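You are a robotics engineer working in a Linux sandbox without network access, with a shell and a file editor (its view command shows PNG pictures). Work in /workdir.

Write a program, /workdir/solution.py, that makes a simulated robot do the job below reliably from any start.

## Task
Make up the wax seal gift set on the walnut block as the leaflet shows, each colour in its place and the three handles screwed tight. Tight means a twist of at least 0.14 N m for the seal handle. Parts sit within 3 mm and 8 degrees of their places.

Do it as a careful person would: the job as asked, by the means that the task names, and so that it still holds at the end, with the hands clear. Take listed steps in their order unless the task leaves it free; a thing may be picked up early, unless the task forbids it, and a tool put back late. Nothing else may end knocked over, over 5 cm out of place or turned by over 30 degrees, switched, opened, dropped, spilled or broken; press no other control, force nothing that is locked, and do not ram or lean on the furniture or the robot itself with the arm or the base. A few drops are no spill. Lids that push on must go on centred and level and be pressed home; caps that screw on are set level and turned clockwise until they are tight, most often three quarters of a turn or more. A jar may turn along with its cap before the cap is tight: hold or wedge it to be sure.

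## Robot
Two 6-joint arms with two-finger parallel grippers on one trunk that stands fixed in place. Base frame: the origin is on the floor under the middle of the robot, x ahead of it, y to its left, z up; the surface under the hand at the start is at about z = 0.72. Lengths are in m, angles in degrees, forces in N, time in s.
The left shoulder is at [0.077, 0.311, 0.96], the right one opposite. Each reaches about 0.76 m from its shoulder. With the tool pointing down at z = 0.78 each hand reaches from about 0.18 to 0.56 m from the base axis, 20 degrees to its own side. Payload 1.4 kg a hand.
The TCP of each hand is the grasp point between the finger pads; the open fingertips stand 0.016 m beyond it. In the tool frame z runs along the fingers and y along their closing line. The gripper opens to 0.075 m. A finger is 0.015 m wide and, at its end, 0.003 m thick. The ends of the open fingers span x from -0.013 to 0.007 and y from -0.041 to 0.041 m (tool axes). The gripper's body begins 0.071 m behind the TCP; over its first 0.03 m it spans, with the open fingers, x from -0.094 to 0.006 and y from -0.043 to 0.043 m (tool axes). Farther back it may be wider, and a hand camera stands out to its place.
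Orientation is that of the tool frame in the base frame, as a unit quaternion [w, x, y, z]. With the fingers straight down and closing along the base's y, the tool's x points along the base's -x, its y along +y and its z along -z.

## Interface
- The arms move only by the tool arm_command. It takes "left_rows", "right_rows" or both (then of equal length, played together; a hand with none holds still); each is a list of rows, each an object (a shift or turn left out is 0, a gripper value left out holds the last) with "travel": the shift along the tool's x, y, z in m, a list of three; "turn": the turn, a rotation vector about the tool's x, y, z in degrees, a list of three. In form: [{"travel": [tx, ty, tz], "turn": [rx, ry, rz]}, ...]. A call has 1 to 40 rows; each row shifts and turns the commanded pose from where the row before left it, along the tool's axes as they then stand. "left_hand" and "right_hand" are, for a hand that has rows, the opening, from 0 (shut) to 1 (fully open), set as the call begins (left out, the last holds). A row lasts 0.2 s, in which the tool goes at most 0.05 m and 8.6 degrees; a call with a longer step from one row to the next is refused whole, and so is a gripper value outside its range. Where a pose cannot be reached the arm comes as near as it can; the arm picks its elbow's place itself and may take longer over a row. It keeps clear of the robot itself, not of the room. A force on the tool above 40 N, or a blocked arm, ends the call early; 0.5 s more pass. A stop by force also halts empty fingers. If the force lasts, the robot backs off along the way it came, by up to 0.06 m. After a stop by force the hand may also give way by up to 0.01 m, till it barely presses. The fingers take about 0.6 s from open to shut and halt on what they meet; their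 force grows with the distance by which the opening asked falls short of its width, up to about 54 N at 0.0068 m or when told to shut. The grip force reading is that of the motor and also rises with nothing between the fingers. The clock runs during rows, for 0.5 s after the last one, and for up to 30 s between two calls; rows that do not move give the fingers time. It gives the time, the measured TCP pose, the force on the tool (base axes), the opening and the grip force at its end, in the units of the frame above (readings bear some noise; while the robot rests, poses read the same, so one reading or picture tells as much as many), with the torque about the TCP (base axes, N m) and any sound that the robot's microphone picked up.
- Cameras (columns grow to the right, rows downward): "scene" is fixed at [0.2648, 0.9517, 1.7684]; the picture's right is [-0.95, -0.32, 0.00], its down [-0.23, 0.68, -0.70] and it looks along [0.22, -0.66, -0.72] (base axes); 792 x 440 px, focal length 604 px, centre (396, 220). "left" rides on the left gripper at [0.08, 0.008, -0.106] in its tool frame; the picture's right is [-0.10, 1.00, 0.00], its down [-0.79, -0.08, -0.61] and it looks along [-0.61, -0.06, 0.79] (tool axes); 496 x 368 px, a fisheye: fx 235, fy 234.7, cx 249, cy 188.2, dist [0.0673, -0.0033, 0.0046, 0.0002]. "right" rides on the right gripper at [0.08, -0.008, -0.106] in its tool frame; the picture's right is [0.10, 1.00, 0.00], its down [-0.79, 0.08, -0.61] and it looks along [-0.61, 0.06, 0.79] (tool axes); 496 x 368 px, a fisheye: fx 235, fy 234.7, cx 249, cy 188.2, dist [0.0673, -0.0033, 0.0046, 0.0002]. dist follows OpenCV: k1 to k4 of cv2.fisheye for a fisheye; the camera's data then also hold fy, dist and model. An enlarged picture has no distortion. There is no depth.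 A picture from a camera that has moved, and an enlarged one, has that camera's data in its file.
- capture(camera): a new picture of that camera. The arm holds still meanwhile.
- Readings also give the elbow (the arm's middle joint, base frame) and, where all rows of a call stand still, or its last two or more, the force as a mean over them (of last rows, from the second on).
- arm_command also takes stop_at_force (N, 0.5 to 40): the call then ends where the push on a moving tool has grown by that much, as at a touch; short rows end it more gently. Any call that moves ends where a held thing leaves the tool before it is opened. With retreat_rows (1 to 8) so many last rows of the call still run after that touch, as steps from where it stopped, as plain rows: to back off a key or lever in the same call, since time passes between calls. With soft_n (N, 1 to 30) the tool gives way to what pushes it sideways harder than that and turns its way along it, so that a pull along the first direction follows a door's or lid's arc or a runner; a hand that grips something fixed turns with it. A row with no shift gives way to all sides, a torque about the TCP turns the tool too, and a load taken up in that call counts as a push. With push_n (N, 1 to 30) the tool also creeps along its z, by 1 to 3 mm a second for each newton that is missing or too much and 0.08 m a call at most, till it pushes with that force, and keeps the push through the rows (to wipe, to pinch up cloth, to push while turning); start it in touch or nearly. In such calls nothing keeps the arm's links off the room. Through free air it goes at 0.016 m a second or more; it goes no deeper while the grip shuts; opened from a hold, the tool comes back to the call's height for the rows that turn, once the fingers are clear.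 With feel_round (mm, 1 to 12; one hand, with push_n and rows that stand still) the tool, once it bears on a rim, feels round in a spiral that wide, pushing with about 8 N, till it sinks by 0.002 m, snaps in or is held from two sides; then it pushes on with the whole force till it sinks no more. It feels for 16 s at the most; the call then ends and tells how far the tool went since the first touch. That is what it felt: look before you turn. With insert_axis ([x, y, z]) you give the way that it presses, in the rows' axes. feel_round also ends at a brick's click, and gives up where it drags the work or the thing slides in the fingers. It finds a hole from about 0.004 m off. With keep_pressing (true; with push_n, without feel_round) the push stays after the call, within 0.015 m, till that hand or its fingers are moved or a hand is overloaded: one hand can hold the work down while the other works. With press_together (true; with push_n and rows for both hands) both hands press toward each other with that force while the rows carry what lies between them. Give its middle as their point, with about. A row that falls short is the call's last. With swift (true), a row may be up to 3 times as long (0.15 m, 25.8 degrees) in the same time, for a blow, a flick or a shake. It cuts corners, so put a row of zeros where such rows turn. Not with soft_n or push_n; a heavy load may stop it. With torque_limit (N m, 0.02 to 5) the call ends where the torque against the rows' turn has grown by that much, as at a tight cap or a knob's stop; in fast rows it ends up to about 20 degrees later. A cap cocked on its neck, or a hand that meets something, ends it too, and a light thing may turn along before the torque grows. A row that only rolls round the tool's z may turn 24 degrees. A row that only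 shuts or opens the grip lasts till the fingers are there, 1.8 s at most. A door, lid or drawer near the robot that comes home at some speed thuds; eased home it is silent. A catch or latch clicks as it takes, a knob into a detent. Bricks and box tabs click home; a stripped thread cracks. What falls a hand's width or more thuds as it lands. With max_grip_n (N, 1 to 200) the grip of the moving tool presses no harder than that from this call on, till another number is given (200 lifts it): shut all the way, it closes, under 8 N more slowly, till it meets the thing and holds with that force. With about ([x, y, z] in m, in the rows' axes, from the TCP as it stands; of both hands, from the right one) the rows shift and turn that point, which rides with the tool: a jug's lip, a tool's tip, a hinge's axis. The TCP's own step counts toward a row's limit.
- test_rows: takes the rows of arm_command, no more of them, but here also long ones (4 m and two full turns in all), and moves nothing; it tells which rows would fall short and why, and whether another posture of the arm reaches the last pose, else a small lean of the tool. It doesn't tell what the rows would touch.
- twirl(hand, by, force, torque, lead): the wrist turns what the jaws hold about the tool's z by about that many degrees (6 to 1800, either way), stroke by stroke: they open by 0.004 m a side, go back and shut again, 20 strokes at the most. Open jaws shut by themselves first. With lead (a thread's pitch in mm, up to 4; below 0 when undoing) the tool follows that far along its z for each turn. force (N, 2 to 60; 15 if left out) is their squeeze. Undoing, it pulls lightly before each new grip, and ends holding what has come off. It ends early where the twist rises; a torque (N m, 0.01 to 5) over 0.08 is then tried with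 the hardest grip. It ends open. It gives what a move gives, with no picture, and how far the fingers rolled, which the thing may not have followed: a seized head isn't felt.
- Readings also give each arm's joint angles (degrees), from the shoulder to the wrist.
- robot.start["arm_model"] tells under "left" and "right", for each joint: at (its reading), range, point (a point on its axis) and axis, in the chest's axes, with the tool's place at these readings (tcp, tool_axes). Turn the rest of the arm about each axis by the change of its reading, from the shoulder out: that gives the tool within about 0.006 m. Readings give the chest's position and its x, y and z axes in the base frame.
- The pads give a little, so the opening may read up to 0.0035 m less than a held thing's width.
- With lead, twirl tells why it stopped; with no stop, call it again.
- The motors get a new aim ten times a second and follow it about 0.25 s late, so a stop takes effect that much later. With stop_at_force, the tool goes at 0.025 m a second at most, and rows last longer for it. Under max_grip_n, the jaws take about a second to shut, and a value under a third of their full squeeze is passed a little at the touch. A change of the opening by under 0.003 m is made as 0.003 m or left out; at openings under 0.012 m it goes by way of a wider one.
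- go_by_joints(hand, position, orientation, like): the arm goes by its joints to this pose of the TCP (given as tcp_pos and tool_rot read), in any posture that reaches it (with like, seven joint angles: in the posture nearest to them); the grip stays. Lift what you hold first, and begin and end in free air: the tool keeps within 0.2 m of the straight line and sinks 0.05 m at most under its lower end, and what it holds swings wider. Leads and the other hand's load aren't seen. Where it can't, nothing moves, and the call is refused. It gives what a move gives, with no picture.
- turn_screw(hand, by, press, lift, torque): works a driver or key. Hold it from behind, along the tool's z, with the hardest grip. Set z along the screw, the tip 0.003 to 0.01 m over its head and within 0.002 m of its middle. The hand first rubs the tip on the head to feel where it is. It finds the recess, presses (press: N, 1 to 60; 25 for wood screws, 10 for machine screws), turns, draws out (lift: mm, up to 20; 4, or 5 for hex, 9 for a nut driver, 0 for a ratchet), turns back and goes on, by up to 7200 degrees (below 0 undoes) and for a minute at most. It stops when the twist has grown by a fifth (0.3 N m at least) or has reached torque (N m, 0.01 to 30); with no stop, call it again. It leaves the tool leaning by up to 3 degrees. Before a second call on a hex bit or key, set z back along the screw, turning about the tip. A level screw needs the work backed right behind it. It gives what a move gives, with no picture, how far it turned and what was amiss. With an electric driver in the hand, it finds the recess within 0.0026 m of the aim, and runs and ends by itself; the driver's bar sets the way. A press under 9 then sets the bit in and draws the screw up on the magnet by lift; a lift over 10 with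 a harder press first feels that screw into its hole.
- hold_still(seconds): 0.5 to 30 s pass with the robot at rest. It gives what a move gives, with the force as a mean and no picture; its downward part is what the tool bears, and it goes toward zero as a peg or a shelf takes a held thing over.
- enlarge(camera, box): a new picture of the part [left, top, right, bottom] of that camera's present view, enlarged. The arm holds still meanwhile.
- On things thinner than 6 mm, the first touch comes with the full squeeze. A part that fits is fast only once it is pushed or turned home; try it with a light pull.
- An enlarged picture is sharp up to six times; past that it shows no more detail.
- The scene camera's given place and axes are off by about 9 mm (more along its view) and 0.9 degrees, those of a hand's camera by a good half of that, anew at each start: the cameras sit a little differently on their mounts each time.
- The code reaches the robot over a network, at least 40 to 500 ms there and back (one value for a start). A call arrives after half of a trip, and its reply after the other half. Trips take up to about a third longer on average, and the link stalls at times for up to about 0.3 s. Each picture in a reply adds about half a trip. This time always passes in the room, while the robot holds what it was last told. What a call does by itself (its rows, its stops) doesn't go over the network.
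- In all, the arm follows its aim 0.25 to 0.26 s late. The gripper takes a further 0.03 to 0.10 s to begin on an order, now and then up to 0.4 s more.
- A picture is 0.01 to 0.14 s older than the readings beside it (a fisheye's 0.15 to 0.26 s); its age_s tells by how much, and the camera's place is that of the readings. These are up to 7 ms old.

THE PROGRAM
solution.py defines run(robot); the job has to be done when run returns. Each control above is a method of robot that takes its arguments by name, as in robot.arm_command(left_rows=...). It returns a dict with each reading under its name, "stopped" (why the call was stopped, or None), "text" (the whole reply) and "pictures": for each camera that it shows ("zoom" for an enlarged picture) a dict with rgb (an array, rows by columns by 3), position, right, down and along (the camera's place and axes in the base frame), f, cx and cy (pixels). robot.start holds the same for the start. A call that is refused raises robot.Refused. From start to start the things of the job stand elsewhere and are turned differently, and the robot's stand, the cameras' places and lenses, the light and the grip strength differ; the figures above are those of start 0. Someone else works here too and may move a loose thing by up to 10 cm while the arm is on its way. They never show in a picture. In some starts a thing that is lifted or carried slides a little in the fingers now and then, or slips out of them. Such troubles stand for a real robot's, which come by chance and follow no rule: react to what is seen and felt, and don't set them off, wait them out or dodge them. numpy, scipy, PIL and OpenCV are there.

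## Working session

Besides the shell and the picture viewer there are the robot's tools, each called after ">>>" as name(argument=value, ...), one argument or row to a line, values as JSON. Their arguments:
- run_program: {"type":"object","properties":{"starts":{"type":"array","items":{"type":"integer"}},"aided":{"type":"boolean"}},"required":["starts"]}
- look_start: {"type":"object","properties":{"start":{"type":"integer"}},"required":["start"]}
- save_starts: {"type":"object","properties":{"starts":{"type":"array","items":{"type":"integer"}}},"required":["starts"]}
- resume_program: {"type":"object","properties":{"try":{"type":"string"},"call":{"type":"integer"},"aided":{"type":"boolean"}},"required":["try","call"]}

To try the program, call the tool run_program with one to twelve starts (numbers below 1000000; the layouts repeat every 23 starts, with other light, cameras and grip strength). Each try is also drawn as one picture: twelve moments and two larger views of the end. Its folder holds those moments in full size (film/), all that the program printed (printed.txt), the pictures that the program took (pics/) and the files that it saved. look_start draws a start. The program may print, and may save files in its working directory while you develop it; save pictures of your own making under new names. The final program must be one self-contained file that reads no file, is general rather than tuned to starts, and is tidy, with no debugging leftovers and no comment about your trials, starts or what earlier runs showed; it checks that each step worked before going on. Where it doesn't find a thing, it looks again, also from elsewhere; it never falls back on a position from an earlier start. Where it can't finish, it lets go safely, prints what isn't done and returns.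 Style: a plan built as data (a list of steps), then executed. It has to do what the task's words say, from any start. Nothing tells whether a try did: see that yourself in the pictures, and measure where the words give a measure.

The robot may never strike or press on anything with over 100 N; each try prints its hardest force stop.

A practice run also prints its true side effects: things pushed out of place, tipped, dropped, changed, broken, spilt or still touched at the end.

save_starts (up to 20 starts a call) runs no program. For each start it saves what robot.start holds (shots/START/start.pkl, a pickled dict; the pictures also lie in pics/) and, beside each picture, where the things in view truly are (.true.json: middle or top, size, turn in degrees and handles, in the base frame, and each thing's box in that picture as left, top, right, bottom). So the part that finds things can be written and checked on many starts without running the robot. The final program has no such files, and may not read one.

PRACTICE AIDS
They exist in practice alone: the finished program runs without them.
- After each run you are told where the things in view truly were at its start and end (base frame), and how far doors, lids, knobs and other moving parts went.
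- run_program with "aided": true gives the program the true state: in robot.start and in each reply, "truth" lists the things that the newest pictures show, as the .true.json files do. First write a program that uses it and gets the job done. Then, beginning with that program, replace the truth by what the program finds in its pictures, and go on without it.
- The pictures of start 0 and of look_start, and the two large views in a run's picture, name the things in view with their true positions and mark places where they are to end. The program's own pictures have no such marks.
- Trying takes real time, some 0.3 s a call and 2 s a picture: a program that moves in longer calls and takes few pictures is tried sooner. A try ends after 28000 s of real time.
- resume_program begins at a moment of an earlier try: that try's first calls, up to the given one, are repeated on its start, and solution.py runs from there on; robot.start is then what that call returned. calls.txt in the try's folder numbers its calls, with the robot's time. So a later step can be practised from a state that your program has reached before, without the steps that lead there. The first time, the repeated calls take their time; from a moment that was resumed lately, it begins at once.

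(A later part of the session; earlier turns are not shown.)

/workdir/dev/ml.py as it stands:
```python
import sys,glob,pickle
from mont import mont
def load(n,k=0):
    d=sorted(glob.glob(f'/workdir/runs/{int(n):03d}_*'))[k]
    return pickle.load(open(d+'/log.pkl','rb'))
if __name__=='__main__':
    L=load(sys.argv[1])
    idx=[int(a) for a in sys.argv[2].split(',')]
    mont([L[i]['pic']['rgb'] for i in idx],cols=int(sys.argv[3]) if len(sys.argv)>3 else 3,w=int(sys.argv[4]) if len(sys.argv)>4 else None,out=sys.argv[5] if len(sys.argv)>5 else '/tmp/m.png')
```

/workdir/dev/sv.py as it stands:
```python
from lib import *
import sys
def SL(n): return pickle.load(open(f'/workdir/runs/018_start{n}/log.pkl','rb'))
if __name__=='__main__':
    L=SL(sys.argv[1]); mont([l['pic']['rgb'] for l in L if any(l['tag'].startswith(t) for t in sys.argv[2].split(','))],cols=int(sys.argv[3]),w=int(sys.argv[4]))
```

```bash
cd /workdir/dev; cat work.py job.py
```

```text
# ---------------------------------------------------------------- the work

LIKELY, CLOSE = 0.25, 0.3
ON_STUD, SCREWED_HOME, STUD_TOP = 21 * MM, 16 * MM, 25 * MM
STROKE_OPENING, STROKE_GRIP, STROKE_PRESS, TWIST = 43 * MM, 40, 4 * MM, 0.25


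def seat_of(pocket):
    return shift(np.r_[np.array(POCKETS[pocket][0]) * MM, -POCKET_DEPTH])


def nearest_turn(form, goal, T):
    return max(goal @ form.turns, key=lambda G: (G[:3, :3] * T[:3, :3]).sum())


def highest_corner(form, T, goal):
    """How far the underside of a part is above where it belongs, at the most."""
    return (apply(T, form.shape.corners) - apply(nearest_turn(form, goal, T), form.shape.corners))[
        apply(nearest_turn(form, goal, T), form.shape.corners)[:, 2] < goal[2, 3] + MM, 2].max()


def alike(T, other, mm, degrees):
    """Which tool poses are near another one."""
    trace = (T[..., :3, :3] * other[:3, :3]).sum((-1, -2))
    return (length(T[..., :3, 3] - other[:3, 3]) < mm * MM) & (trace > 1 + 2 * np.cos(np.radians(degrees)))


def outline_of(view, part):
    return None if part.colour == "white" else np.maximum(view.likeness(part.colour), view.likeness("gold"))


class Bench:
    """The two hands, and what they know of the things on the table."""

    def __init__(self, robot):
        self.hands = [Hand(robot, name) for name in SIDE]
        self.sightings, self.placed, self.tight, self.failed_grips = [], {}, set(), []

    def fixed(self, but=()):
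        return [(PARTS[name].form.shape, T) for name, T in self.placed.items() if name not in but]

    def things(self, but=None):
        return self.fixed() + [(s.part.form.shape, s.pose) for s in self.sightings if s is not but and s.score > LIKELY]

    # Getting about

    def travel(self, hand, T, opening=None):
        """Brings a hand to a pose, as high over the things as it has to, with the other hand out of the way."""
        for other in self.hands:
            if other is not hand:
                self.park(other)
        self.fly(hand, T, opening)

    def fly(self, hand, T, opening=None):
        obstacles = Obstacles(self.things())
        paths = [hand.arc(*[shift(Z * max(0, level - P[2, 3])) @ P for P in (hand.pose, T)], T)
                 for level in (-1, 0.06, 0.1, 0.14, 0.19)]
        hand.follow(min(paths, key=lambda path: obstacles.risk(hand, path, max(opening or 0, hand.width))), opening)

    def park(self, hand):
        if not hand.parked:
            self.fly(hand, hand.base @ tool_pose([0.3, 0.45 * SIDE[hand.name], 0.96]))
            hand.parked = True

    def withdraw(self, hand):
        hand.move(hovering(hand.pose, HOVER))

    # Looking

    def observe(self, hand, point, radius, anchor=False):
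        """Takes a picture, and corrects the hand's pose by the fixture in it."""
        view = hand.look(point, radius)
        tool, score = localise(view, hand.pose, hand.gripper() + hand.carried() + self.things())
        if score > 0.25:
            hand.correct(tool, anchor and score > 0.4)
            view.pose = tool @ hand.mount
        return view

    def search(self, hand, point, radius, anchor=False):
        """Looks for loose parts round a point and brings the sightings up to date."""
        view, blockers = self.observe(hand, point, radius, anchor), hand.gripper() + self.fixed()
        found = detect(view, [p for p in PARTS.values() if p.name not in self.placed], blockers, self.sightings)

        def in_plain_view(s):
            corners = apply(s.pose, s.part.form.shape.corners)
            return (length(corners - view.eye).max() < CLOSE + 0.05 and view.shows(view.pixels(corners), 15).all()
                    and view.hidden(corners + 4 * MM * Z, blockers + [(RAISED, HERE)]).mean() < 0.2)

        def worth(s):
            return s.score / (s.distance + 0.3)

        self.sightings = [s for s in self.sightings if not in_plain_view(s)]
        for new in found:
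            rivals = [s for s in self.sightings if s not in found and s.part.colour == new.part.colour
                      and length(middle_of(s.part, s.pose) - middle_of(new.part, new.pose))
                      < 0.55 * (s.part.form.shape.radius + new.part.form.shape.radius)]
            if all(worth(new) > 0.8 * worth(s) for s in rivals):
                self.sightings = [s for s in self.sightings if s not in rivals] + [new]
        return found

    def face(self, point, distance, aside=0):
        """Brings the hand that has the best view of a point there."""
        things, options = self.fixed() + [(RAISED, HERE)], []
        obstacles = Obstacles(self.things())
        for hand in self.hands:
            across = max(0, -SIDE[hand.name] * apply(inv(hand.base), point)[1])
            for cost, T in hand.vantages(point, distance, aside):
                eye = (T @ hand.mount)[:3, 3]
                cost += any(shape.entry(apply(inv(P), eye), apply(inv(P), point[None])) < 0.9 for shape, P in things)
                cost += 10 * obstacles.risk_at(T, hand.width) + 0.3 * hand.parked + 3 * across
                options.append((cost, hand, T))
        if not options:
            return None
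        _, hand, T = min(options, key=lambda o: o[0])
        self.travel(hand, T)
        return hand

    def look_at(self, point, distance, radius, aside=0):
        hand = self.face(point, distance, aside)
        return self.search(hand, point, radius, anchor=distance > CLOSE) if hand else []

    def find_block(self):
        """Each hand finds how its camera sits and where the block is."""
        for hand in self.hands:
            hand.follow(hand.arc(hand.base @ tool_pose([0.3, 0.45 * SIDE[hand.name], 0.96])), FULL_OPENING)
        for hand in self.hands:
            if not hand.anchors:
                self.find_block_with(hand)

    def find_block_with(self, hand):
        home, calibrated = hand.pose, hand.calibrate()
        for x, y, aside in ((0.54, 0.03, 0), (0.54, 0.03, 20), (0.5, 0.2, 0), (0.5, -0.12, 0), (0.38, 0.03, 0)):
            point = np.array([x, y * SIDE[hand.name], 0.72 - TABLE])
            for _, T in hand.vantages(point, 0.42, aside)[:1]:
                hand.follow(hand.arc(T))
                calibrated = calibrated or hand.calibrate()
                view = hand.look(point, 0.19)
                block, score = max((fit(view, FIXTURE, T, 3, 10, hand.gripper(), view.likeness("pale"), 14)
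                                    for T in search_block(view, point)), key=lambda f: f[1])
                if score > 0.5 and calibrated:
                    hand.correct(inv(block) @ hand.pose, anchor=True)
                    return self.park(hand)
        hand.follow(hand.arc(home))
        raise Setback("the block was not found")

    def survey(self, aside=0):
        for x, y in ((0.11, 0.13), (0.11, 0.39), (-0.16, 0.39), (-0.16, 0.13),
                     (-0.16, -0.13), (-0.16, -0.39), (0.11, -0.39), (0.11, -0.13)):
            self.look_at(np.array([x, y, -15 * MM]), 0.36, 0.165, aside)

    def find(self, part):
        """Looks closely wherever a part may be, from several sides, till it is seen well."""
        for aside, enough in ((0, 0.38), (35, 0.32), (-35, 0.26)):
            tried = []
            for _ in range(5):
                leads = [s for s in self.sightings if s.part.colour == part.colour
                         and all(length(middle_of(s.part, s.pose) - p) > 0.03 for p in tried)]
                if not leads:
                    break
                lead = max(leads, key=lambda s: s.score + 1 if s.part is part else s.distance - s.score)
                tried.append(middle_of(lead.part, lead.pose))
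                radius = 0.06 if lead.score > LIKELY else 0.12
                for scale in (1, 1.7):
                    found = [s for s in self.look_at(tried[-1], 0.2 * scale, radius * scale ** 2, aside)
                             if s.part.colour == part.colour and s.score > LIKELY]
                    good = [s for s in found if s.part is part and s.score > enough and s.distance < 2 * CLOSE]
                    if good and scale == 1:
                        return max(good, key=lambda s: s.score)
                    if found:
                        break
            self.survey(aside / 2)
        raise Setback(f"the {part.name} was not found")

    def refit(self, view, part, T, blockers, turns, shifts, pivot=None, starts=(HERE,)):
        """The pose of a part that is known to be about somewhere, and how well it fits."""
        span, outline = MM * view.f / length(middle_of(part, T) - view.eye), outline_of(view, part)
        return max((fit(view, part.form.shape, start @ T, turns, shifts, blockers + [(RAISED, HERE)], outline,
                        span * mm, T, pivot) for start in starts for mm in (1.5, 4)), key=lambda f: f[1])

    def watch(self, hand, point=None):
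        """Looks how the part sits in the fingers, and tells its pose."""
        part, hold, _ = hand.load
        point = middle_of(part, hand.pose @ inv(hold)) if point is None else point
        view = self.observe(hand, point, part.form.shape.radius + 0.03)
        T, closing, pads = hand.pose @ inv(hold), hand.pose[:3, 1], apply(hand.pose, 10 * MM * Z)
        turns = 1.5 * np.eye(3) + 7 * np.outer(closing, closing) + 7 * np.outer(T[:3, 2], T[:3, 2])
        shifts = 3 * np.eye(3) - 2 * np.outer(closing, closing)
        slid = [shift(hand.pose[:3, :3] @ [x * MM, 0, z * MM]) @ turn(closing * swung, pads)
                for x, z in ((0, 0), (7, 0), (-7, 0), (0, 6)) for swung in (0, 15, -15)]
        for starts, enough in (((HERE,), 0.45), (slid, 0.22)):
            seen, score = self.refit(view, part, T, hand.gripper() + self.fixed(), turns, shifts, apply(inv(T), pads), starts)
            if score > enough:
                hand.load = hand.load._replace(hold=inv(seen) @ hand.pose)
                return seen
        raise Setback(f"the {part.name} does not show in the fingers")

    def sits(self, hand, name):
        """Looks whether a part is where it was put."""
        part, goal = PARTS[name], self.placed[name]
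        view = self.observe(hand, middle_of(part, goal), part.form.shape.radius + 0.03)
        T, score = self.refit(view, part, goal, hand.gripper() + self.fixed([name]), 4, [1, 1, 3])
        return score > 0.3 and length(T[:2, 3] - goal[:2, 3]) < 2.5 * MM and highest_corner(part.form, T, goal) < 2.8 * MM

    def lose(self, part, T):
        """Notes where to look first for a part that has come loose."""
        self.placed.pop(part.name, None)
        self.tight.discard(part.name)
        middle = middle_of(part, T)
        self.sightings.append(Sighting(part, shift(Z * (8 * MM - GROUND.gap(middle))) @ T, LIKELY, CLOSE))

    # Handling

    def approach(self, part, goal):
        """Brings an open hand over a part, ready for a grip from which there is a way to the goal."""
        seen, hand = self.find(part), None
        for _ in range(6):
            def surcharge(candidate, T):
                failed = sum(3.0 * alike(T, other, 25, 25) for other in self.failed_grips)
                return failed - (0 if candidate is not hand else 1.5 * alike(hovering(T, HOVER), hand.pose, 20, 14))

            route = Route(part.form, goal, self.hands, Obstacles(self.things(but=seen)))
            take = route.take(seen.pose, surcharge)
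            if take.cost == np.inf:
                raise Setback(f"there is no way to grip the {part.name}")
            over = hovering(seen.pose @ take.grip, HOVER)
            if take.hand is hand and alike(over, hand.pose, 20, 14):
                return take, seen, route
            hand = take.hand
            self.travel(hand, over, take.opening)
            middle = middle_of(part, seen.pose)
            found = [s for s in self.search(hand, middle, 0.075) if s.part is part and s.score > max(LIKELY, 0.5 * seen.score)]
            if found:
                seen = max(found, key=lambda s: s.score)
            else:
                self.failed_grips.append(seen.pose @ take.grip)
                self.lose(part, seen.pose)
                seen, hand = self.find(part), None
        raise Setback(f"the {part.name} is not seen the same way twice")

    def pick_up(self, part, goal):
        take, seen, route = self.approach(part, goal)
        hand, T = take.hand, seen.pose
        hand.move(hovering(T @ take.grip, 20 * MM), opening=take.opening)
        view = hand.look(middle_of(part, T), part.form.shape.radius + 0.02)
        T, score = self.refit(view, part, T, hand.gripper() + self.fixed(), 2, 3)
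        if score < LIKELY:
            raise Setback(f"the {part.name} is not under the hand")
        self.sightings = [s for s in self.sightings if s is not seen]
        self.failed_grips.append(T @ take.grip)
        self.lose(part, T)
        hand.reach(hovering(T @ take.grip, 13 * MM), tries=2)
        hand.move(T @ take.grip, 5 * MM)
        hand.shut(part.form.squeeze)
        width = hand.width + part.form.squeeze * PAD_GIVE
        if abs(width - take.width) > 3.5 * MM:
            raise Setback(f"the fingers have missed the {part.name}")
        hand.load = Load(part, part.form.as_felt(take.hold, width), width)
        self.sightings.pop()
        hand.move(shift(0.015 * Z) @ hovering(hand.pose, HOVER - 0.015))
        self.watch(hand)
        self.failed_grips.pop()
        return hand, route

    def release(self, hand):
        hand.open(hand.load.width + 2 * NARROW_GAP + MM)
        self.withdraw(hand)

    def set_down(self, hand, T):
        part = hand.load.part
        self.travel(hand, shift(Z * 0.035) @ T @ hand.load.hold)
        self.observe(hand, middle_of(part, T), 0.15)
        hand.move(shift(Z * 0.01) @ T @ hand.load.hold)
        hand.move(shift(-Z * MM) @ T @ hand.load.hold, 4 * MM)
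        self.release(hand)
        self.lose(part, T)

    def fetch(self, part, goal):
        """Gets a part into a hand in such a way that it can be put at its goal."""
        for _ in range(5):
            hand, route = self.pick_up(part, goal)
            T, arrived = route.put(hand, hand.load.hold, hand.load.width)
            if T is None:
                raise Setback(f"the {part.name} is held awkwardly")
            if arrived:
                return hand, T
            self.set_down(hand, T)
        raise Setback(f"the {part.name} does not come to lie handily")

    def insert(self, hand, goal, depth):
        """Lines the held part up over its goal, where a rim stands this high, and lowers it home."""
        form, spot = hand.load.part.form, middle_of(hand.load.part, goal)

        def above(height):
            return shift(Z * height) @ goal @ hand.load.hold

        self.travel(hand, above(depth + 25 * MM))
        T = self.watch(hand)
        for _ in range(4):
            for height in (8 * MM, 3 * MM):
                goal = nearest_turn(form, goal, T)
                if hand.room(above(0)) < 2:
                    raise Setback(f"the {hand.load.part.name} has turned in the fingers")
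                hand.move(above(depth + height), 6 * MM)
                T = self.watch(hand, spot)
            hand.follow([above(h) for h in np.linspace(depth + 2 * MM, -2 * MM, 6)])
            T = self.watch(hand, spot)
            if highest_corner(form, T, goal) < 0.45 * depth:
                return goal
        raise Setback(f"the {hand.load.part.name} does not go in")

    def put(self, name, goal, depth):
        part = PARTS[name]
        hand, goal = self.fetch(part, goal)
        goal = self.insert(hand, goal, depth)
        self.placed[name] = goal
        self.sightings = [s for s in self.sightings if s.part is not part]
        self.release(hand)
        if not self.sits(hand, name):
            self.lose(part, goal)
            raise Setback(f"the {name} has not stayed in its place")

    def lay(self, name, pocket):
        if name not in self.placed:
            self.put(name, seat_of(pocket), POCKET_DEPTH)

    def recover(self):
        """After a setback, sets down what is still held and takes the hands out of the things."""
        for hand in self.hands:
            if hand.parked or not hand.anchors:
                continue
            load = hand.load
            if load and hand.width > load.width - 5 * MM:
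                hand.move(shift(Z * 0.03) @ hand.pose)
                route = Route(load.part.form, HERE, self.hands, Obstacles(self.things()))
                T, _ = route.put(hand, load.hold, load.width, anywhere=True)
                if T is not None:
                    self.set_down(hand, T)
                    continue
            if load:
                self.lose(load.part, hand.carried()[0][1])
            hand.open(max(hand.width + 8 * MM, 15 * MM))
            self.withdraw(hand)

    # Screwing

    def stroke(self, name):
        """The hand and the poses for the longest clockwise stroke round a standing handle."""
        obstacles, options = Obstacles(self.fixed([name]) + self.things()[len(self.placed):]), []
        bulb = shift(self.placed[name][:3, 3] + Z * (58 * MM - (ON_STUD - SCREWED_HOME) / 2))
        for hand, lean in product(self.hands, range(10, 61, 5)):
            poses = np.array([bulb @ tool_pose([0, 0, 0], heading, lean) @ shift(-PADS) for heading in range(720, 0, -6)])
            free = hand.room(poses) > 14
            free[free] = obstacles.crowding(poses[free], *np.outer([STROKE_OPENING, 27 * MM], np.ones(free.sum()))) < 2.5
            ends = np.flatnonzero(np.diff(np.r_[False, free, False])).reshape(-1, 2)
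            for first, last in ends:
                spare = max(0, last - first - 25) // 2
                options.append((min(last - first, 25) - lean / 8, hand, list(poses[first + spare:last - spare])))
        _, hand, poses = max(options, key=lambda o: o[0], default=(0, None, []))
        if len(poses) < 6:
            raise Setback(f"there is no room to turn the {name}")
        return hand, poses

    def examine(self, hand, name, die):
        """Looks at a handle on its die: the die's pose, and the gap between the two."""
        seat, blockers = self.placed[die], hand.gripper() + self.fixed([name, die])
        view = self.observe(hand, seat[:3, 3] + 0.03 * Z, 0.055)
        handle = [(HANDLE.shape, seat @ shift(Z * ON_STUD))]
        D, score = self.refit(view, PARTS[die], seat, blockers + handle, 4, [0.7, 0.7, 3], np.zeros(3))
        H, shown = self.refit(view, PARTS[name], D @ shift(Z * (ON_STUD + SCREWED_HOME) / 2), blockers, 3, [0.4, 0.4, 3], np.zeros(3))
        if shown < LIKELY:
            self.lose(PARTS[name], self.placed[name])
            raise Setback(f"the {name} has come off")
        return D, (inv(D) @ H)[2, 3] - SCREWED_HOME

    def screw_on(self, name, die):
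        if die not in self.placed:
            raise Setback(f"the {die} is not in its pocket")
        if name not in self.placed:
            self.put(name, self.placed[die] @ shift(Z * ON_STUD), STUD_TOP - ON_STUD)
        if name not in self.tight:
            self.tighten(name, die)

    def tighten(self, name, die):
        """Turns a handle stroke by stroke, till the gap is shut and it has twice withstood the twist."""
        hand, poses = self.stroke(name)
        errors, stops = {}, 0
        for end in (-1, 0):
            self.travel(hand, hovering(poses[end], HOVER), STROKE_OPENING)
            self.examine(hand, name, die)
            errors[end] = hand.error
        for _ in range(12 + 400 // len(poses)):
            hand.reach(poses[0], tries=2)
            hand.shut(STROKE_GRIP)
            if abs(hand.width - 26 * MM) > 3 * MM:
                raise Setback(f"the fingers have missed the {name}")
            pressed = shift(-Z * STROKE_PRESS) @ np.array(poses)
            stopped = hand.follow(pressed, error=errors[-1], torque_limit=TWIST)
            done = max(range(len(poses)), key=lambda i: (poses[i][:3, :3] * hand.pose[:3, :3]).sum())
            D, gap = self.examine(hand, name, die)
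            errors[-1] = errors[-1] if stopped else hand.error
            stops = (stops + 1) * (stopped and gap < 1.2 * MM)
            hand.open(STROKE_OPENING)
            if stops > 1 and done < 5:
                self.placed[name] = self.placed[die] @ shift(Z * SCREWED_HOME)
                self.tight.add(name)
                return self.withdraw(hand)
            hand.follow(between(hand.pose, poses[done]) + poses[:done][::-1], error=errors[0])
            self.examine(hand, name, die)
            errors[0] = hand.error
        raise Setback(f"the {name} does not get tight")


# ---------------------------------------------------------------- the job

Step = namedtuple("Step", "aim action arguments", defaults=[()])

STICKS = [("red stick", "slot 1"), ("green stick", "slot 2"), ("blue stick", "slot 3"), ("purple stick", "slot 4")]
DIES = [(f"{shape} die", f"{shape} pocket") for shape in ("square", "hexagonal", "triangular")]
SEALS = [("teal handle", "square die"), ("pink handle", "hexagonal die"), ("yellow handle", "triangular die")]

PLAN = [
    Step("finding the block", Bench.find_block),
    Step("looking over the table", Bench.survey),
    *[Step(f"{name} in {place}", Bench.lay, (name, place)) for name, place in STICKS + [("tea light", "round pocket")] + DIES],
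    *[Step(f"{name} tight on {die}", Bench.screw_on, (name, die)) for name, die in SEALS],
]


def attempt(bench, step, troubles, tries=5):
    for _ in range(tries):
        try:
            step.action(bench, *step.arguments)
            return True
        except troubles as trouble:
            print(f"{step.aim}: {trouble}")
            bench.recover()
    return False


def run(robot):
    bench = Bench(robot)
    for step in PLAN:
        attempt(bench, step, (Setback, robot.Refused))
    for hand in bench.hands:
        bench.park(hand)
```

```bash
cd /workdir/dev; cat tr.py build.py ov.py lib.py; ls ../runs | tail -8; ls ../runs/020*
```

```text
# ---- development tracing
import pickle, time, base64, traceback
np.set_printoptions(precision=1, suppress=True, linewidth=250)
_T = dict(calls=0, t=0, truth=None, views=[], marks=[], f=open("trace.txt", "w", buffering=1), t0=time.process_time())
def note(*a): print("%3d %4.0f" % (_T["calls"], _T["t"]), *a, file=_T["f"])
def _p(T): return "%s r%s" % (T[:3, 3] * 1000, turn_of(T))
class Recorder:
    def __init__(s, robot):
        s.robot, s.start, s.Refused = robot, robot.start, robot.Refused
        if RESUME:
            s.start = s.hold_still(seconds=.5)
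            s.start["pictures"] = {n: s.capture(camera=n)["pictures"][n] for n in SIDE}
    def __getattr__(s, k):
        def call(**a):
            r = getattr(s.robot, k)(**a); _T["calls"] += 1; _T["t"] = r.get("time_s", _T["t"])
            if "truth" in r: _T["truth"] = [t for t in r["truth"] if "size" in t]
            if k == "arm_command":
                h = "left" if "left_rows" in a else "right"; F = np.array(r[h + "_contact_force"])
                odd = [l for l in r["text"].split("\n") if ":" not in l[:26] or any(w in l.lower() for w in ("sound", "hear", "short", "reach"))]
                odd = [l for l in odd if l.strip() and "joints allow" not in l]
                if r["stopped"] or odd or length(F) > 12: note("  !", h, "F", F, r["stopped"] or "", " | ".join(odd)[:260])
            return r
        return call
def _wrap(cls, name, after=None, before=None):
    f = getattr(cls, name)
    def g(self, *a, **k):
        b = before(self, *a, **k) if before else None
        r = f(self, *a, **k)
        if after: after(r, b, self, *a, **k)
        return r
    setattr(cls, name, g)
def _view(v, b, h, window):
    v.rec = dict(call=_T["calls"], hand=h.name, window=list(window), pose=v.pose, f=v.f, centre=v.centre, items=[], truth=_T["truth"], reading=h.reading, base=h.base, mount=h.mount, width=h.width, joints=h.read("joint angles"), error=h.error, load=h.load and (h.load.part.name, h.load.hold))
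    _T["views"].append(v.rec)
_wrap(Hand, "enlarge", _view)
_wrap(Hand, "calibrate", lambda r, b, h: note("calibrate", h.name, r, _p(inv(b) @ h.mount)), lambda h: h.mount)
_localise = localise
def localise(view, tool, blockers):
    T, q = _localise(view, tool, blockers); r, p = offset(tool, T)
    note("   loc q%.2f" % q, r, p * 1000); view.rec["loc"] = q
    if q > .25: view.rec["pose"] = T @ view.rec["mount"]
    return T, q
_detect = detect
def detect(view, *a):
    S = _detect(view, *a); view.rec["items"] += [(s.part.name, s.pose, s.score) for s in S]
    note("   see", "; ".join("%s %.2f %s t%.0f" % (s.part.name[:9], s.score, (middle_of(s.part, s.pose) * 1000).round().astype(int), angle(s.pose[:3, 2], Z)) for s in S))
    return S
def _refit(r, b, s, view, part, T, *a, **k):
    view.rec["items"].append((part.name, *r)); d = offset(T @ shift(part.form.shape.middle), r[0] @ shift(part.form.shape.middle))
    note("   fit", part.name, "q%.2f" % r[1], "at", r[0][:3, 3] * 1000, "t%.1f" % angle(r[0][:3, 2], Z), "moved", d[0], d[1] * 1000, _near(part, r[0], s))
def _near(part, T, s):
    if not _T["truth"]: return ""
    B = [t for v in _T["views"] for t in v["truth"] or [] if "walnut" in t["name"]]
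    if not B: return ""
    o = np.array(B[0]["centre"]) + [0, 0, .01]; c = middle_of(part, T)
    t = min([t for t in _T["truth"] if part.name.split()[-1] in t["name"]], key=lambda t: length(t["centre"] - o - c), default=None)
    return "" if t is None else "true-est %s t%s" % (((t["centre"] - o - c) * 1000).round(), t["tilt"])
_wrap(Bench, "refit", _refit)
def _take(k, b, R, T, sur):
    G = T @ k.grip; note(" take", k.hand.name, "cost %.1f w%.0f open%.0f lean%.0f roll%.0f skew%.0f room%.0f" % (k.cost, k.width * 1000, k.opening * 1000, angle(G[:3, 2], -Z), angle(G[:3, 1], Z) - 90, length(offset(k.grip, k.hold)[0]), k.hand.room(G)))
_wrap(Route, "take", _take)
_wrap(Route, "put", lambda r, *a, **k: note(" put", r[1], r[0] is not None and _p(r[0])))
_wrap(Hand, "shut", lambda r, b, h, f: note("  shut w%.1f g%s" % (h.width * 1000, h.read("finger_force")), "F", h.read("contact_force")))
_wrap(Bench, "sits", lambda r, b, s, h, n: note(" sits", n, r))
_wrap(Bench, "stroke", lambda r, b, s, n: note(" stroke", r[0].name, len(r[1]) * 6, "lean%.0f" % angle(r[1][0][:3, 2], -Z)))
_wrap(Bench, "examine", lambda r, b, s, h, *a: note("  gap %.1f" % (r[1] * 1000), "F", h.read("contact_force"), "M", h.read("wrist_torque")))
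_wrap(Bench, "recover", None, lambda s: note("RECOVER"))
_init = Setback.__init__
def _said(s, *a):
    note("SETBACK", *a); _init(s, *a); _T["setbacks"] = _T.get("setbacks", 0) + 1
    if _T["setbacks"] > LIMIT: raise _Enough
class _Enough(BaseException): pass
Setback.__init__ = _said
def _state(b):
    return dict(hands=[dict(mount=h.mount, base=h.base, error=h.error, anchors=h.anchors, parked=h.parked) for h in b.hands], sightings=[(s.part.name, s.pose, s.score, s.distance) for s in b.sightings], placed=dict(b.placed), tight=set(b.tight))
_attempt = attempt
def attempt(bench, step, *a, **k):
    i = PLAN.index(step)
    if RESUME:
        S = pickle.loads(base64.b64decode(RESUME))
        if i < S["step"]: return True
        if i == S["step"] and not _T.get("resumed"):
            _T["resumed"] = True; _T["calls"] += S["call"]
            for h, d in zip(bench.hands, S["hands"]): h.__dict__.update(d)
            bench.sightings = [Sighting(PARTS[n], *r) for n, *r in S["sightings"]]; bench.placed, bench.tight = S["placed"], S["tight"]
    if STEPS and i not in STEPS: return True
    note("STEP", i, step.aim, "cpu %.0f" % (time.process_time() - _T["t0"])); _T["marks"].append(dict(_state(bench), step=i, call=_T["calls"]))
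    return _attempt(bench, step, *a, **k)
_run = run
def run(robot):
    try: _run(Recorder(robot))
    except _Enough: print("dev limit on setbacks")
    except Exception: note("CRASH", traceback.format_exc()); raise
    finally:
        note("END cpu %.0f" % (time.process_time() - _T["t0"])); pickle.dump(dict(views=_T["views"], marks=_T["marks"]), open("log.pkl", "wb"))
"""build.py [final | steps=0,1,5 | resume=RUN,START,STEP]"""
import sys,glob,pickle,base64
A=dict(a.split('=') if '=' in a else (a,1) for a in sys.argv[1:])
s=''.join(open(f'/workdir/dev/{f}.py').read() for f in 'geo vis things hand see plan work job'.split())
if 'final' not in A:
    R=''
    if 'resume' in A:
        run,start,step=map(int,A['resume'].split(',')); d=glob.glob(f'/workdir/runs/{run:03d}_start{start}')[0]
        m=[m for m in pickle.load(open(d+'/log.pkl','rb'))['marks'] if m['step']==step][0]; R=base64.b64encode(pickle.dumps(m)).decode(); print(d.split('/')[-1],'call',m['call'])
    s+='\nLIMIT=%s'%A.get('limit',4)+'\nRESUME=%r\nSTEPS=%r\n'%(R,[int(x) for x in A['steps'].split(',')] if 'steps' in A else None)+open('/workdir/dev/tr.py').read()
open('/workdir/solution.py','w').write(s); compile(s,'s','exec')
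"""ov.py RUN START calls [cols width]: overlays"""
from lib import *
from PIL import Image, ImageDraw
def rundir(run,start): return glob.glob(f'/workdir/runs/{int(run):03d}_start{start}')[0]
def views(run,start):
    V=pickle.load(open(rundir(run,start)+'/log.pkl','rb'))['views']; F=sorted(glob.glob(rundir(run,start)+'/pics/*zoom.png'))
    for v,f in zip(V[::-1],F[::-1]): v['file']=f
    return {v['call']:v for v in V}
def getview(run,start,r):
    f=r['file']
    return View(dict(rgb=np.array(Image.open(f).convert('RGB')),f=r['f'],cx=r['centre'][0]+.5,cy=r['centre'][1]+.5),r['pose'])
if __name__=='__main__':
    run,start=sys.argv[1:3]; V=views(run,start); ims=[]; calls=[]
    for a in sys.argv[3].split(','):
        lo,hi=map(int,(a+'-'+a).split('-')[:2]); calls+=[c for c in V if lo<=c<=hi]
    for c in calls:
        r=V[c]; v=getview(run,start,r)
        im=Image.fromarray(overlay(v,[(FIXTURE,HERE,(0,255,255))]*('loc' in r)+[(PARTS[n].form.shape,T,(255,0,255)) for n,T,q in r['items']]))
        ImageDraw.Draw(im).text((3,15),'call %d'%c,fill=(255,255,0)); ims.append(np.array(im))
    mont(ims,cols=int(sys.argv[4]) if len(sys.argv)>4 else 3,w=int(sys.argv[5]) if len(sys.argv)>5 else None)
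import os
for _f in ('geo','vis','things','hand','see','plan','work','job','dbg'): exec(open('/workdir/dev/'+_f+'.py').read())
from ml import *
np.set_printoptions(precision=2,suppress=True,linewidth=200)
def LV(l): return View(l['pic'],l['pose'])
def loadrun(name): return pickle.load(open(glob.glob(f'/workdir/runs/{name}*/log.pkl')[0],'rb'))
018_start6
018_start7
018_start8
018_start9
019_start0
020_start0
020_start1
020_start5
../runs/020_start0:
calls.txt
film
film.png
log.pkl
pics
printed.txt
solution.py
trace.txt

../runs/020_start1:
calls.txt
film
film.png
log.pkl
pics
printed.txt
solution.py
trace.txt

../runs/020_start5:
calls.txt
film
film.png
log.pkl
pics
printed.txt
solution.py
trace.txt
```

```bash
cd /workdir/dev; cat c38.py; echo ------; cat c37.py; echo -----; head -120 ../runs/020_start1/trace.txt | cut -c1-230
```

```text
from ov import *
from sv import SL
PB=pickle.load(open('poses018b.pkl','rb'))
sets=[]
for st in (0,1,5):
  V=views(20,st); B=shift([.515,.025 if st<5 else -.075,.748])
  for hand in SIDE:
    D=[];last=None
    for c,r in V.items():
        if r['hand']!=hand or r.get('loc',0)<.55: continue
        read=inv(r['base'])@r['reading']; true=B@r['pose']@inv(r['mount']); q=joint_angles(hand,read)
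        if (last is not None and abs(q-last).max()<4) or read[0,3]<.37 and q[0]*SIDE[hand]<-35 or (st,c)==(1,291): continue
        last=q; D.append((read,true))
    if len(D)>5: sets.append((st,hand,D))
def jac(hand,T):
    q=joint_angles(hand,T); cols=[]
    for i in range(6):
        r,p=offset(T,pose_at(hand,q+np.eye(6)[i]*.01)); cols.append(np.r_[r,p*1000]*100)
    return np.array(cols).T
def design(hand,T,kind):
    R=T[:3,:3]; O=np.zeros((3,3)); A=turn(Z*joint_angles(hand,T)[0])[:3,:3]
    sh=np.r_[O,np.eye(3)]*10
    return {'world':np.c_[sh,np.r_[np.eye(3),O]*4],
      'arm':np.c_[sh,np.r_[A,O]*4,np.r_[O,A]*15],
      'joints':np.c_[sh,jac(hand,T)*3],
      'joints+tool':np.c_[sh,jac(hand,T)*3,np.r_[O,R]*1.5,np.r_[R,O]*.6],
      'j+t+arm':np.c_[sh,jac(hand,T)*3,np.r_[O,R]*1.5,np.r_[R,O]*.6,np.r_[A,O]*2,np.r_[O,A]*5]}[kind]
W=np.array([1/.35]*3+[1/1.2]*3)
for st,hand,D in sets:
    print(st,hand,len(D))
    for kind in ('world','arm','joints','joints+tool','j+t+arm'):
        A=np.array([design(hand,r,kind) for r,t in D]); y=np.array([np.r_[offset(r,t)[0],offset(r,t)[1]*1000] for r,t in D]); res=[]
        for i in range(len(D)):
            m=np.arange(len(D))!=i; M=(A[m]*W[:,None]).reshape(-1,A.shape[2]); x=np.linalg.solve(M.T@M+np.eye(M.shape[1]),M.T@(y[m]*W).ravel()); res.append(y[i]-A[i]@x)
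        print('   %-12s'%kind,np.sqrt((np.array(res)**2).mean(0)),'max',abs(np.array(res)).max(0), (x[:9]*np.r_[[10]*3,[3]*6]).round(1) if kind=='joints+tool' else '')
------
from ov import *
for st in (0,1):
  V=views(20,st); B=shift([.515,.025,.748])
  for hand in SIDE:
    last=None
    for c,r in V.items():
        if r['hand']!=hand or r.get('loc',0)<.55: continue
        read=inv(r['base'])@r['reading']; true=B@r['pose']@inv(r['mount'])
        q=joint_angles(hand,read)
        if last is not None and abs(q-last).max()<8: continue
        last=q; e=offset(read,true)
        print(st,hand[0],'%3d'%c,'q%.2f'%r['loc'],' '.join('%4.0f'%v for v in q),'| d',' '.join('%5.1f'%v for v in joint_angles(hand,true)-q),'| p',' '.join('%5.1f'%v for v in e[1]*1000),'| r',' '.join('%5.1f'%v for v in e[0]))
-----
  0    0 STEP 0 finding the block cpu 0
  3    5 calibrate left True [-1.7  4.6 -4.2] r[ 0.1 -0.  -0.1]
  7   18 calibrate right True [ 0.3  2.8 -4.5] r[0.1 0.1 0.1]
 10   31 STEP 1 looking over the table cpu 9
 12   36    loc q0.62 [ 0.2 -0.4  0. ] [-2.7  4.8  0. ]
 12   36    see tea light 0.72 [ 32 212 -11] t0
 14   39    loc q0.65 [ 0.3  0.  -0.1] [0.  2.2 0.1]
 14   39    see red stick 0.49 [-16 286 -11] t1; green sti 0.79 [ 47 353 -11] t2; tea light 0.15 [293 346 -20] t1; tea light 0.16 [285 188 -20] t1
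 16   44    loc q0.58 [-0.1 -0.1 -0.2] [-0.3  0.8  2.2]
 16   44    see red stick 0.62 [-17 284 -11] t3; green sti 0.62 [ 48 352 -11] t4; blue stic 0.37 [-75 196 -11] t1; purple st 0.75 [-137  374  -20] t1; tea light 0.52 [ 31 210 -11] t0
 18   48    loc q0.49 [-0.4  0.4  0.4] [ 1.2 -6.  -1.4]
 18   48    see blue stic 0.67 [-73 198 -11] t2; tea light 0.67 [ 32 212 -11] t0; teal hand 0.62 [-126 -160   -7] t85
 21   56    loc q0.52 [-0.3  0.3 -0.1] [-0.6  2.2  4.5]
 21   56    see pink hand 0.57 [-141 -307  -10] t87; teal hand 0.73 [-126 -161   -9] t71; triangula 0.64 [ -25 -171   -7] t0
 23   63    loc q0.54 [1.2 1.2 0.1] [-6.3  2.1  2.6]
 23   63    see pink hand 0.85 [-141 -306   -8] t84; yellow ha 0.84 [ -17 -372   -7] t83; triangula 0.24 [ -36 -178    2] t44
 25   71    loc q0.57 [-0.2 -0.1 -0.4] [ 0.4 -0.9 -4. ]
 25   71    see yellow ha 0.87 [ -16 -372  -11] t97; hexagonal 0.59 [  96 -304   -6] t1; square di 0.58 [ 116 -388  -15] t1
 27   80    loc q0.60 [-0.7 -1.1  0.4] [ 0.  -0.4 -1.8]
 27   80    see tea light 0.18 [273 223 -20] t1; tea light 0.16 [270 266 -12] t29; triangula 0.73 [ -26 -171   -6] t1; yellow ha 0.27 [  72 -313    3] t111
 27   80 STEP 2 red stick in slot 1 cpu 34
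 30   93    loc q0.00 [ 0.  0. -0.] [0. 0. 0.]
 30   93    see red stick 0.68 [-19 280 -10] t2; green sti 0.51 [ 46 349 -11] t3; tea light 0.57 [ 30 207 -11] t2
 30   93  take left cost 0.7 w13 open27 lean29 roll2 skew0 room65
 32   96    loc q0.65 [ 0.6  0.1 -0.2] [-0.1  3.8  1.8]
 32   96    see red stick 0.60 [-23 285  -8] t5; green sti 0.49 [ 43 354  -9] t38; tea light 0.76 [ 32 210 -11] t1
 32   96  take left cost -0.8 w13 open27 lean20 roll1 skew0 room69
 34  100    fit red stick q0.81 at [-17.2 282.9 -19.4] t1.0 moved [ 0.2  4.3 -0.3] [ 6.  -1.5 -4. ] true-est [ 0.  2. -0.] t0
 37  105   shut w12.6 g17.1 F [-0.6, 0.0, 2.8]
 39  106    loc q0.63 [-0.3  0.   0.2] [ 0.5  1.3 -1. ]
 39  106    fit red stick q0.80 at [-17.9 283.1  22.2] t1.0 moved [ 0.6 -0.6  0.2] [0.8 0.1 1.3] true-est [-1.  1.  0.] t1
 39  106  put True [  0.  105.   -6.8] r[0. 0. 0.]
 41  110    loc q0.72 [-0.4 -0.1 -0.3] [ 0.5 -2.4 -3. ]
 41  110    fit red stick q0.79 at [  0.3 101.9  25.1] t0.8 moved [ 0.2 -0.6  0. ] [-0.  -0.  -1.2] true-est [-2.  0.  2.] t1
 43  112    loc q0.65 [ 0.1 -0.1 -0.1] [-0.2 -0.2 -0. ]
 43  112    fit red stick q0.80 at [  0.7 104.6   8.1] t1.2 moved [ 0.1 -0.9 -0.3] [-0.5 -0.2 -0.6] true-est [-2.  0.  2.] t1
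 45  114    loc q0.63 [-0.4 -0.5  0.1] [ 1.4  0.  -2.1]
 45  114    fit red stick q0.77 at [  1.7 105.6  -0. ] t0.7 moved [ 0.  -0.1  0.2] [-0.1  0.2  0.2] true-est [-3.  0.  4.] t1
 47  117    loc q0.68 [ 0.3  0.4 -0. ] [-0.6  0.3  2. ]
 47  117    fit red stick q0.77 at [ -0.7 105.5  -2.7] t2.0 moved [ 0.5  1.7 -0.2] [-1.3  0.2  2.1] true-est [-1. -0. -1.] t1
 49  119    loc q0.72 [0.  0.2 0.1] [-0.2  1.5 -0.7]
 49  119    fit red stick q0.76 at [ -4.  106.4   2.9] t1.2 moved [-0.3  0.3  0. ] [-0.6 -0.1  0.5] true-est [-0.  1. -0.] t1
 51  120    loc q0.70 [0.2 0.1 0.1] [ 0.1  0.7 -0.1]
 51  120    fit red stick q0.76 at [ -0.8 106.2   3. ] t0.3 moved [-0.   0.   0.4] [ 0.1  0.4 -0.1] true-est [-0. -0. -0.] t1
 53  123    loc q0.67 [-0.1 -0.2 -0.1] [ 0.1 -0.9  1.4]
 53  123    fit red stick q0.71 at [  1.4 105.   -1.6] t0.5 moved [-0.   0.   0.1] [-0.1  0.2  0.2] true-est [ 1. -1. -1.] t2
 55  126    loc q0.67 [0.1 0.1 0. ] [-0.6 -0.4 -1.4]
 55  126    fit red stick q0.77 at [ -0.6 104.8   0.4] t0.3 moved [-0.   0.  -0.1] [-0.1 -0.1  0.1] true-est [ 1. -1. -1.] t1
 57  127    loc q0.63 [-0.1 -0.2  0. ] [ 0.3 -0.3 -0.4]
 57  127    fit red stick q0.76 at [  0.9 104.1   2.8] t0.5 moved [ 0.1 -0.  -0.2] [ 0.3 -0.1 -0.4] true-est [ 0. -0. -0.] t2
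 59  130    loc q0.67 [ 0.1  0.1 -0.1] [ 0.1 -0.   1.4]
 59  130    fit red stick q0.71 at [ -0.5 105.5  -2.8] t0.9 moved [0.8 0.4 0.1] [-0.9  0.2  1. ] true-est [ 0. -0. -2.] t2
 61  132    loc q0.67 [ 0.   0.1 -0.1] [-0.6 -0.3 -1. ]
 61  132    fit red stick q0.76 at [ -0.  104.7   2.4] t0.5 moved [-0.7 -0.5 -0. ] [ 0.8 -0.1 -0.7] true-est [ 0. -1. -1.] t2
 63  134    loc q0.67 [-0.  -0.   0.1] [0.2 0.3 0.4]
 63  134    fit red stick q0.78 at [  1.7 104.    3.4] t1.1 moved [-0.5 -0.4 -0.1] [ 0.8 -0.4 -1.1] true-est [-1. -0.  0.] t2
 65  136    loc q0.70 [-0.1 -0.1  0.1] [0.7 1.  0.4]
 65  136    fit red stick q0.75 at [ -1.2 106.   -3.4] t0.6 moved [ 0.3  0.7 -0.3] [-1.3  0.2  1.5] true-est [ 0.  0. -1.] t1
 65  136 SETBACK the red stick does not go in
 65  136 RECOVER
 66  139  put False [-198.4  -26.9  -27.5] r[0. 0. 0.]
 68  144    loc q0.39 [-0.3  1.9  0.1] [-7.2  1.3  3.9]
 70  147   ! left F [-3.3  3.  17.5]  
 74  154    loc q0.47 [-0.7  0.  -0.2] [ 5.8 -2.2 -2.7]
 74  154    see red stick 0.29 [-194  -31  -20] t2
 76  159    loc q0.61 [ 1.3 -2.1  0. ] [-0.3 -0.  -0.7]
 76  159    see tea light 0.81 [ 31 212 -11] t2; tea light 0.26 [286 195 -20] t2; tea light 0.31 [290 157 -19] t4
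 78  163    loc q0.67 [ 0.4 -0.2 -0. ] [0.6 2.6 0.2]
 78  163    see green sti 0.77 [ 48 353 -11] t2; tea light 0.23 [263 435 -20] t1; tea light 0.16 [278 192 -13] t23; tea light 0.28 [262 407 -20] t0
 80  167    loc q0.59 [-0.2  0.  -0.2] [-1.2  0.2  2.3]
 80  167    see green sti 0.63 [ 45 355  -9] t46; blue stic 0.38 [-75 197  -8] t5; purple st 0.78 [-137  374  -20] t4; tea light 0.59 [ 31 211 -11] t1
 82  172    loc q0.49 [-0.5  0.4  0.4] [ 1.1 -6.8 -1.4]
 82  172    see red stick 0.57 [-193  -29  -17] t5; blue stic 0.68 [-73 198 -10] t5; tea light 0.69 [ 32 212 -11] t1; teal hand 0.69 [-126 -161   -9] t72
 85  181    loc q0.52 [-0.4  0.1  0.1] [1.9 1.1 3.6]
 85  181    see red stick 0.65 [-193  -29  -20] t1; pink hand 0.56 [-140 -306  -10] t87; teal hand 0.78 [-127 -162   -7] t68; triangula 0.59 [ -25 -171   -6] t0
 87  188    loc q0.55 [ 1.1  0.9 -0.2] [-3.4  1.4  1.4]
 87  188    see pink hand 0.84 [-142 -307   -7] t82; yellow ha 0.83 [ -14 -372  -11] t97; yellow ha 0.23 [ -31 -173    5] t114
 89  194    loc q0.58 [-0.  -0.1 -0.3] [ 1.  -1.3 -3.9]
 89  194    see yellow ha 0.87 [ -15 -372  -11] t98; hexagonal 0.58 [  96 -304   -6] t1; square di 0.58 [ 116 -388  -15] t2
 91  204    loc q0.60 [-0.6 -0.9  0.3] [-0.3  0.8 -2. ]
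 91  204    see tea light 0.18 [272 224 -20] t1; tea light 0.17 [272 264 -11] t36; triangula 0.72 [ -26 -171   -6] t1; yellow ha 0.28 [ 110 -314    3] t109
 93  213    loc q0.38 [-0.1 -1.   0.3] [ 4.3 -0.3  0.4]
 93  213    see red stick 0.49 [-193  -26  -21] t1
 93  213  take left cost 0.7 w13 open27 lean30 roll-1 skew0 room61
 96  225    loc q0.44 [ 0.1  1.6 -0.2] [-2.8  1.8 -0.4]
 96  225    see red stick 0.49 [-178  -32  -20] t3
 96  225  take left cost -0.3 w13 open27 lean16 roll3 skew0 room67
 98  227    fit red stick q0.58 at [-178.2  -32.8  -31.9] t2.9 moved [ 1.1 -1.2 -0.1] [-0.5 -0.7 -4.7] true-est [-13.   3.   3.] t0
102  234   shut w12.6 g17.7 F [-1.9, 2.2, 4.7]
104  235    loc q0.52 [-0.1 -0.7  0. ] [ 2.3  1.3 -2.9]
104  235    fit red stick q0.64 at [-174.7  -27.5    6.4] t3.4 moved [-0.2  5.9 -0. ] [ 1.  -0.1 -1.8] true-est [-18.   0.   6.] t0
104  235  put True [  0.  105.   -6.8] r[  0.   0. 180.]
106  239    loc q0.69 [ 0.4 -0.8 -0. ] [1.5 1.4 2.7]
106  239    fit red stick q0.64 at [  0.2 106.9  28.9] t2.3 moved [ 0.1  3.  -0.3] [-0.4 -0.1 -1. ] true-est [-18.   0.   6.] t2
108  242    loc q0.64 [ 0.1  0.2 -0. ] [0.1 0.3 0.4]
108  242    fit red stick q0.67 at [ -2.  103.8   6.4] t2.6 moved [0.4 2.4 0.1] [-1.4  0.1 -1.5] true-est [-16.   0.   4.] t2
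110  243    loc q0.62 [-0.4 -0.4  0. ] [ 1.4 -0.2 -2.1]
110  243    fit red stick q0.68 at [ -2.5 105.1  -1.6] t0.3 moved [ 0.2 -0.3 -0.1] [-1.6  0.1  0.1] true-est [-16.   1.   4.] t4
112  246    loc q0.63 [ 0.4  0.3 -0.1] [-1.8 -0.7  3.1]
112  246    fit red stick q0.68 at [  0.6 104.   -2.7] t1.3 moved [ 0.3  1.4 -0.4] [ 0.6  0.1 -1.4] true-est [-16.   0.   4.] t2
114  248    loc q0.64 [ 0.2  0.2 -0.2] [-0.6 -0.5 -1.2]
114  248    fit red stick q0.62 at [ -2.9 104.7   2. ] t1.4 moved [0.2 0.8 0.4] [-1.6 -0.2  0.5] true-est [-14.   0.   3.] t2
116  250    loc q0.66 [ 0.  -0.1  0.1] [-0.2 -0.5  0.1]
116  250    fit red stick q0.61 at [ -2.1 105.7   3.9] t0.4 moved [ 0.4  0.2 -0.1] [-0.5  0.1  0.3] true-est [-14.   0.   3.] t3
118  253    loc q0.65 [-0.1 -0.1 -0. ] [0.7 0.4 1.6]
118  253    fit red stick q0.68 at [  1.  104.7  -3.7] t1.1 moved [-0.   2.  -0.2] [-2.5  0.1 -1.5] true-est [-11.  -1.   3.] t1
120  255    loc q0.68 [0.1 0.2 0.2] [-0.5  0.9 -1.7]
120  255    fit red stick q0.63 at [ -3.5 106.6   1.9] t1.2 moved [-0.9  0.   0.1] [-0.9 -0.3  0.2] true-est [-11.   0.   4.] t1
122  257    loc q0.66 [-0.  -0.2  0. ] [0.7 0.7 0.7]
122  257    fit red stick q0.62 at [  3.  103.3   6.2] t1.5 moved [-0.2 -1.   0. ] [ 0.7 -0.1 -0.8] true-est [-12.   1.   4.] t1
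124  260    loc q0.66 [-0.1 -0.  -0.1] [ 0.1 -0.7  0.7]
124  260    fit red stick q0.73 at [ -3.  105.2  -5.9] t1.1 moved [-0.3  1.   0.1] [-2.4  0.  -0.1] true-est [-9. -0.  4.] t3
127  264    loc q0.66 [-0.  0. -0.] [-0.8 -0.7 -1.5]
127  264    fit red stick q0.75 at [ -1.5 105.3 -11.2] t2.5 moved [-0.6  2.4  0.2] [-1.2  0.4 -4.4] true-est [-11.  -0.   8.] t5
127  264  sits red stick True
127  264 STEP 3 green stick in slot 2 cpu 81
129  268    loc q0.67 [-0.  -0.3  0.1] [1.3 2.4 0.9]
129  268    see green sti 0.72 [ 48 353 -11] t4
129  268  take left cost 1.3 w13 open27 lean15 roll4 skew0 room28
131  275    loc q0.67 [-0.5  0.2  0. ] [-0.2 -1.7  0.1]
```

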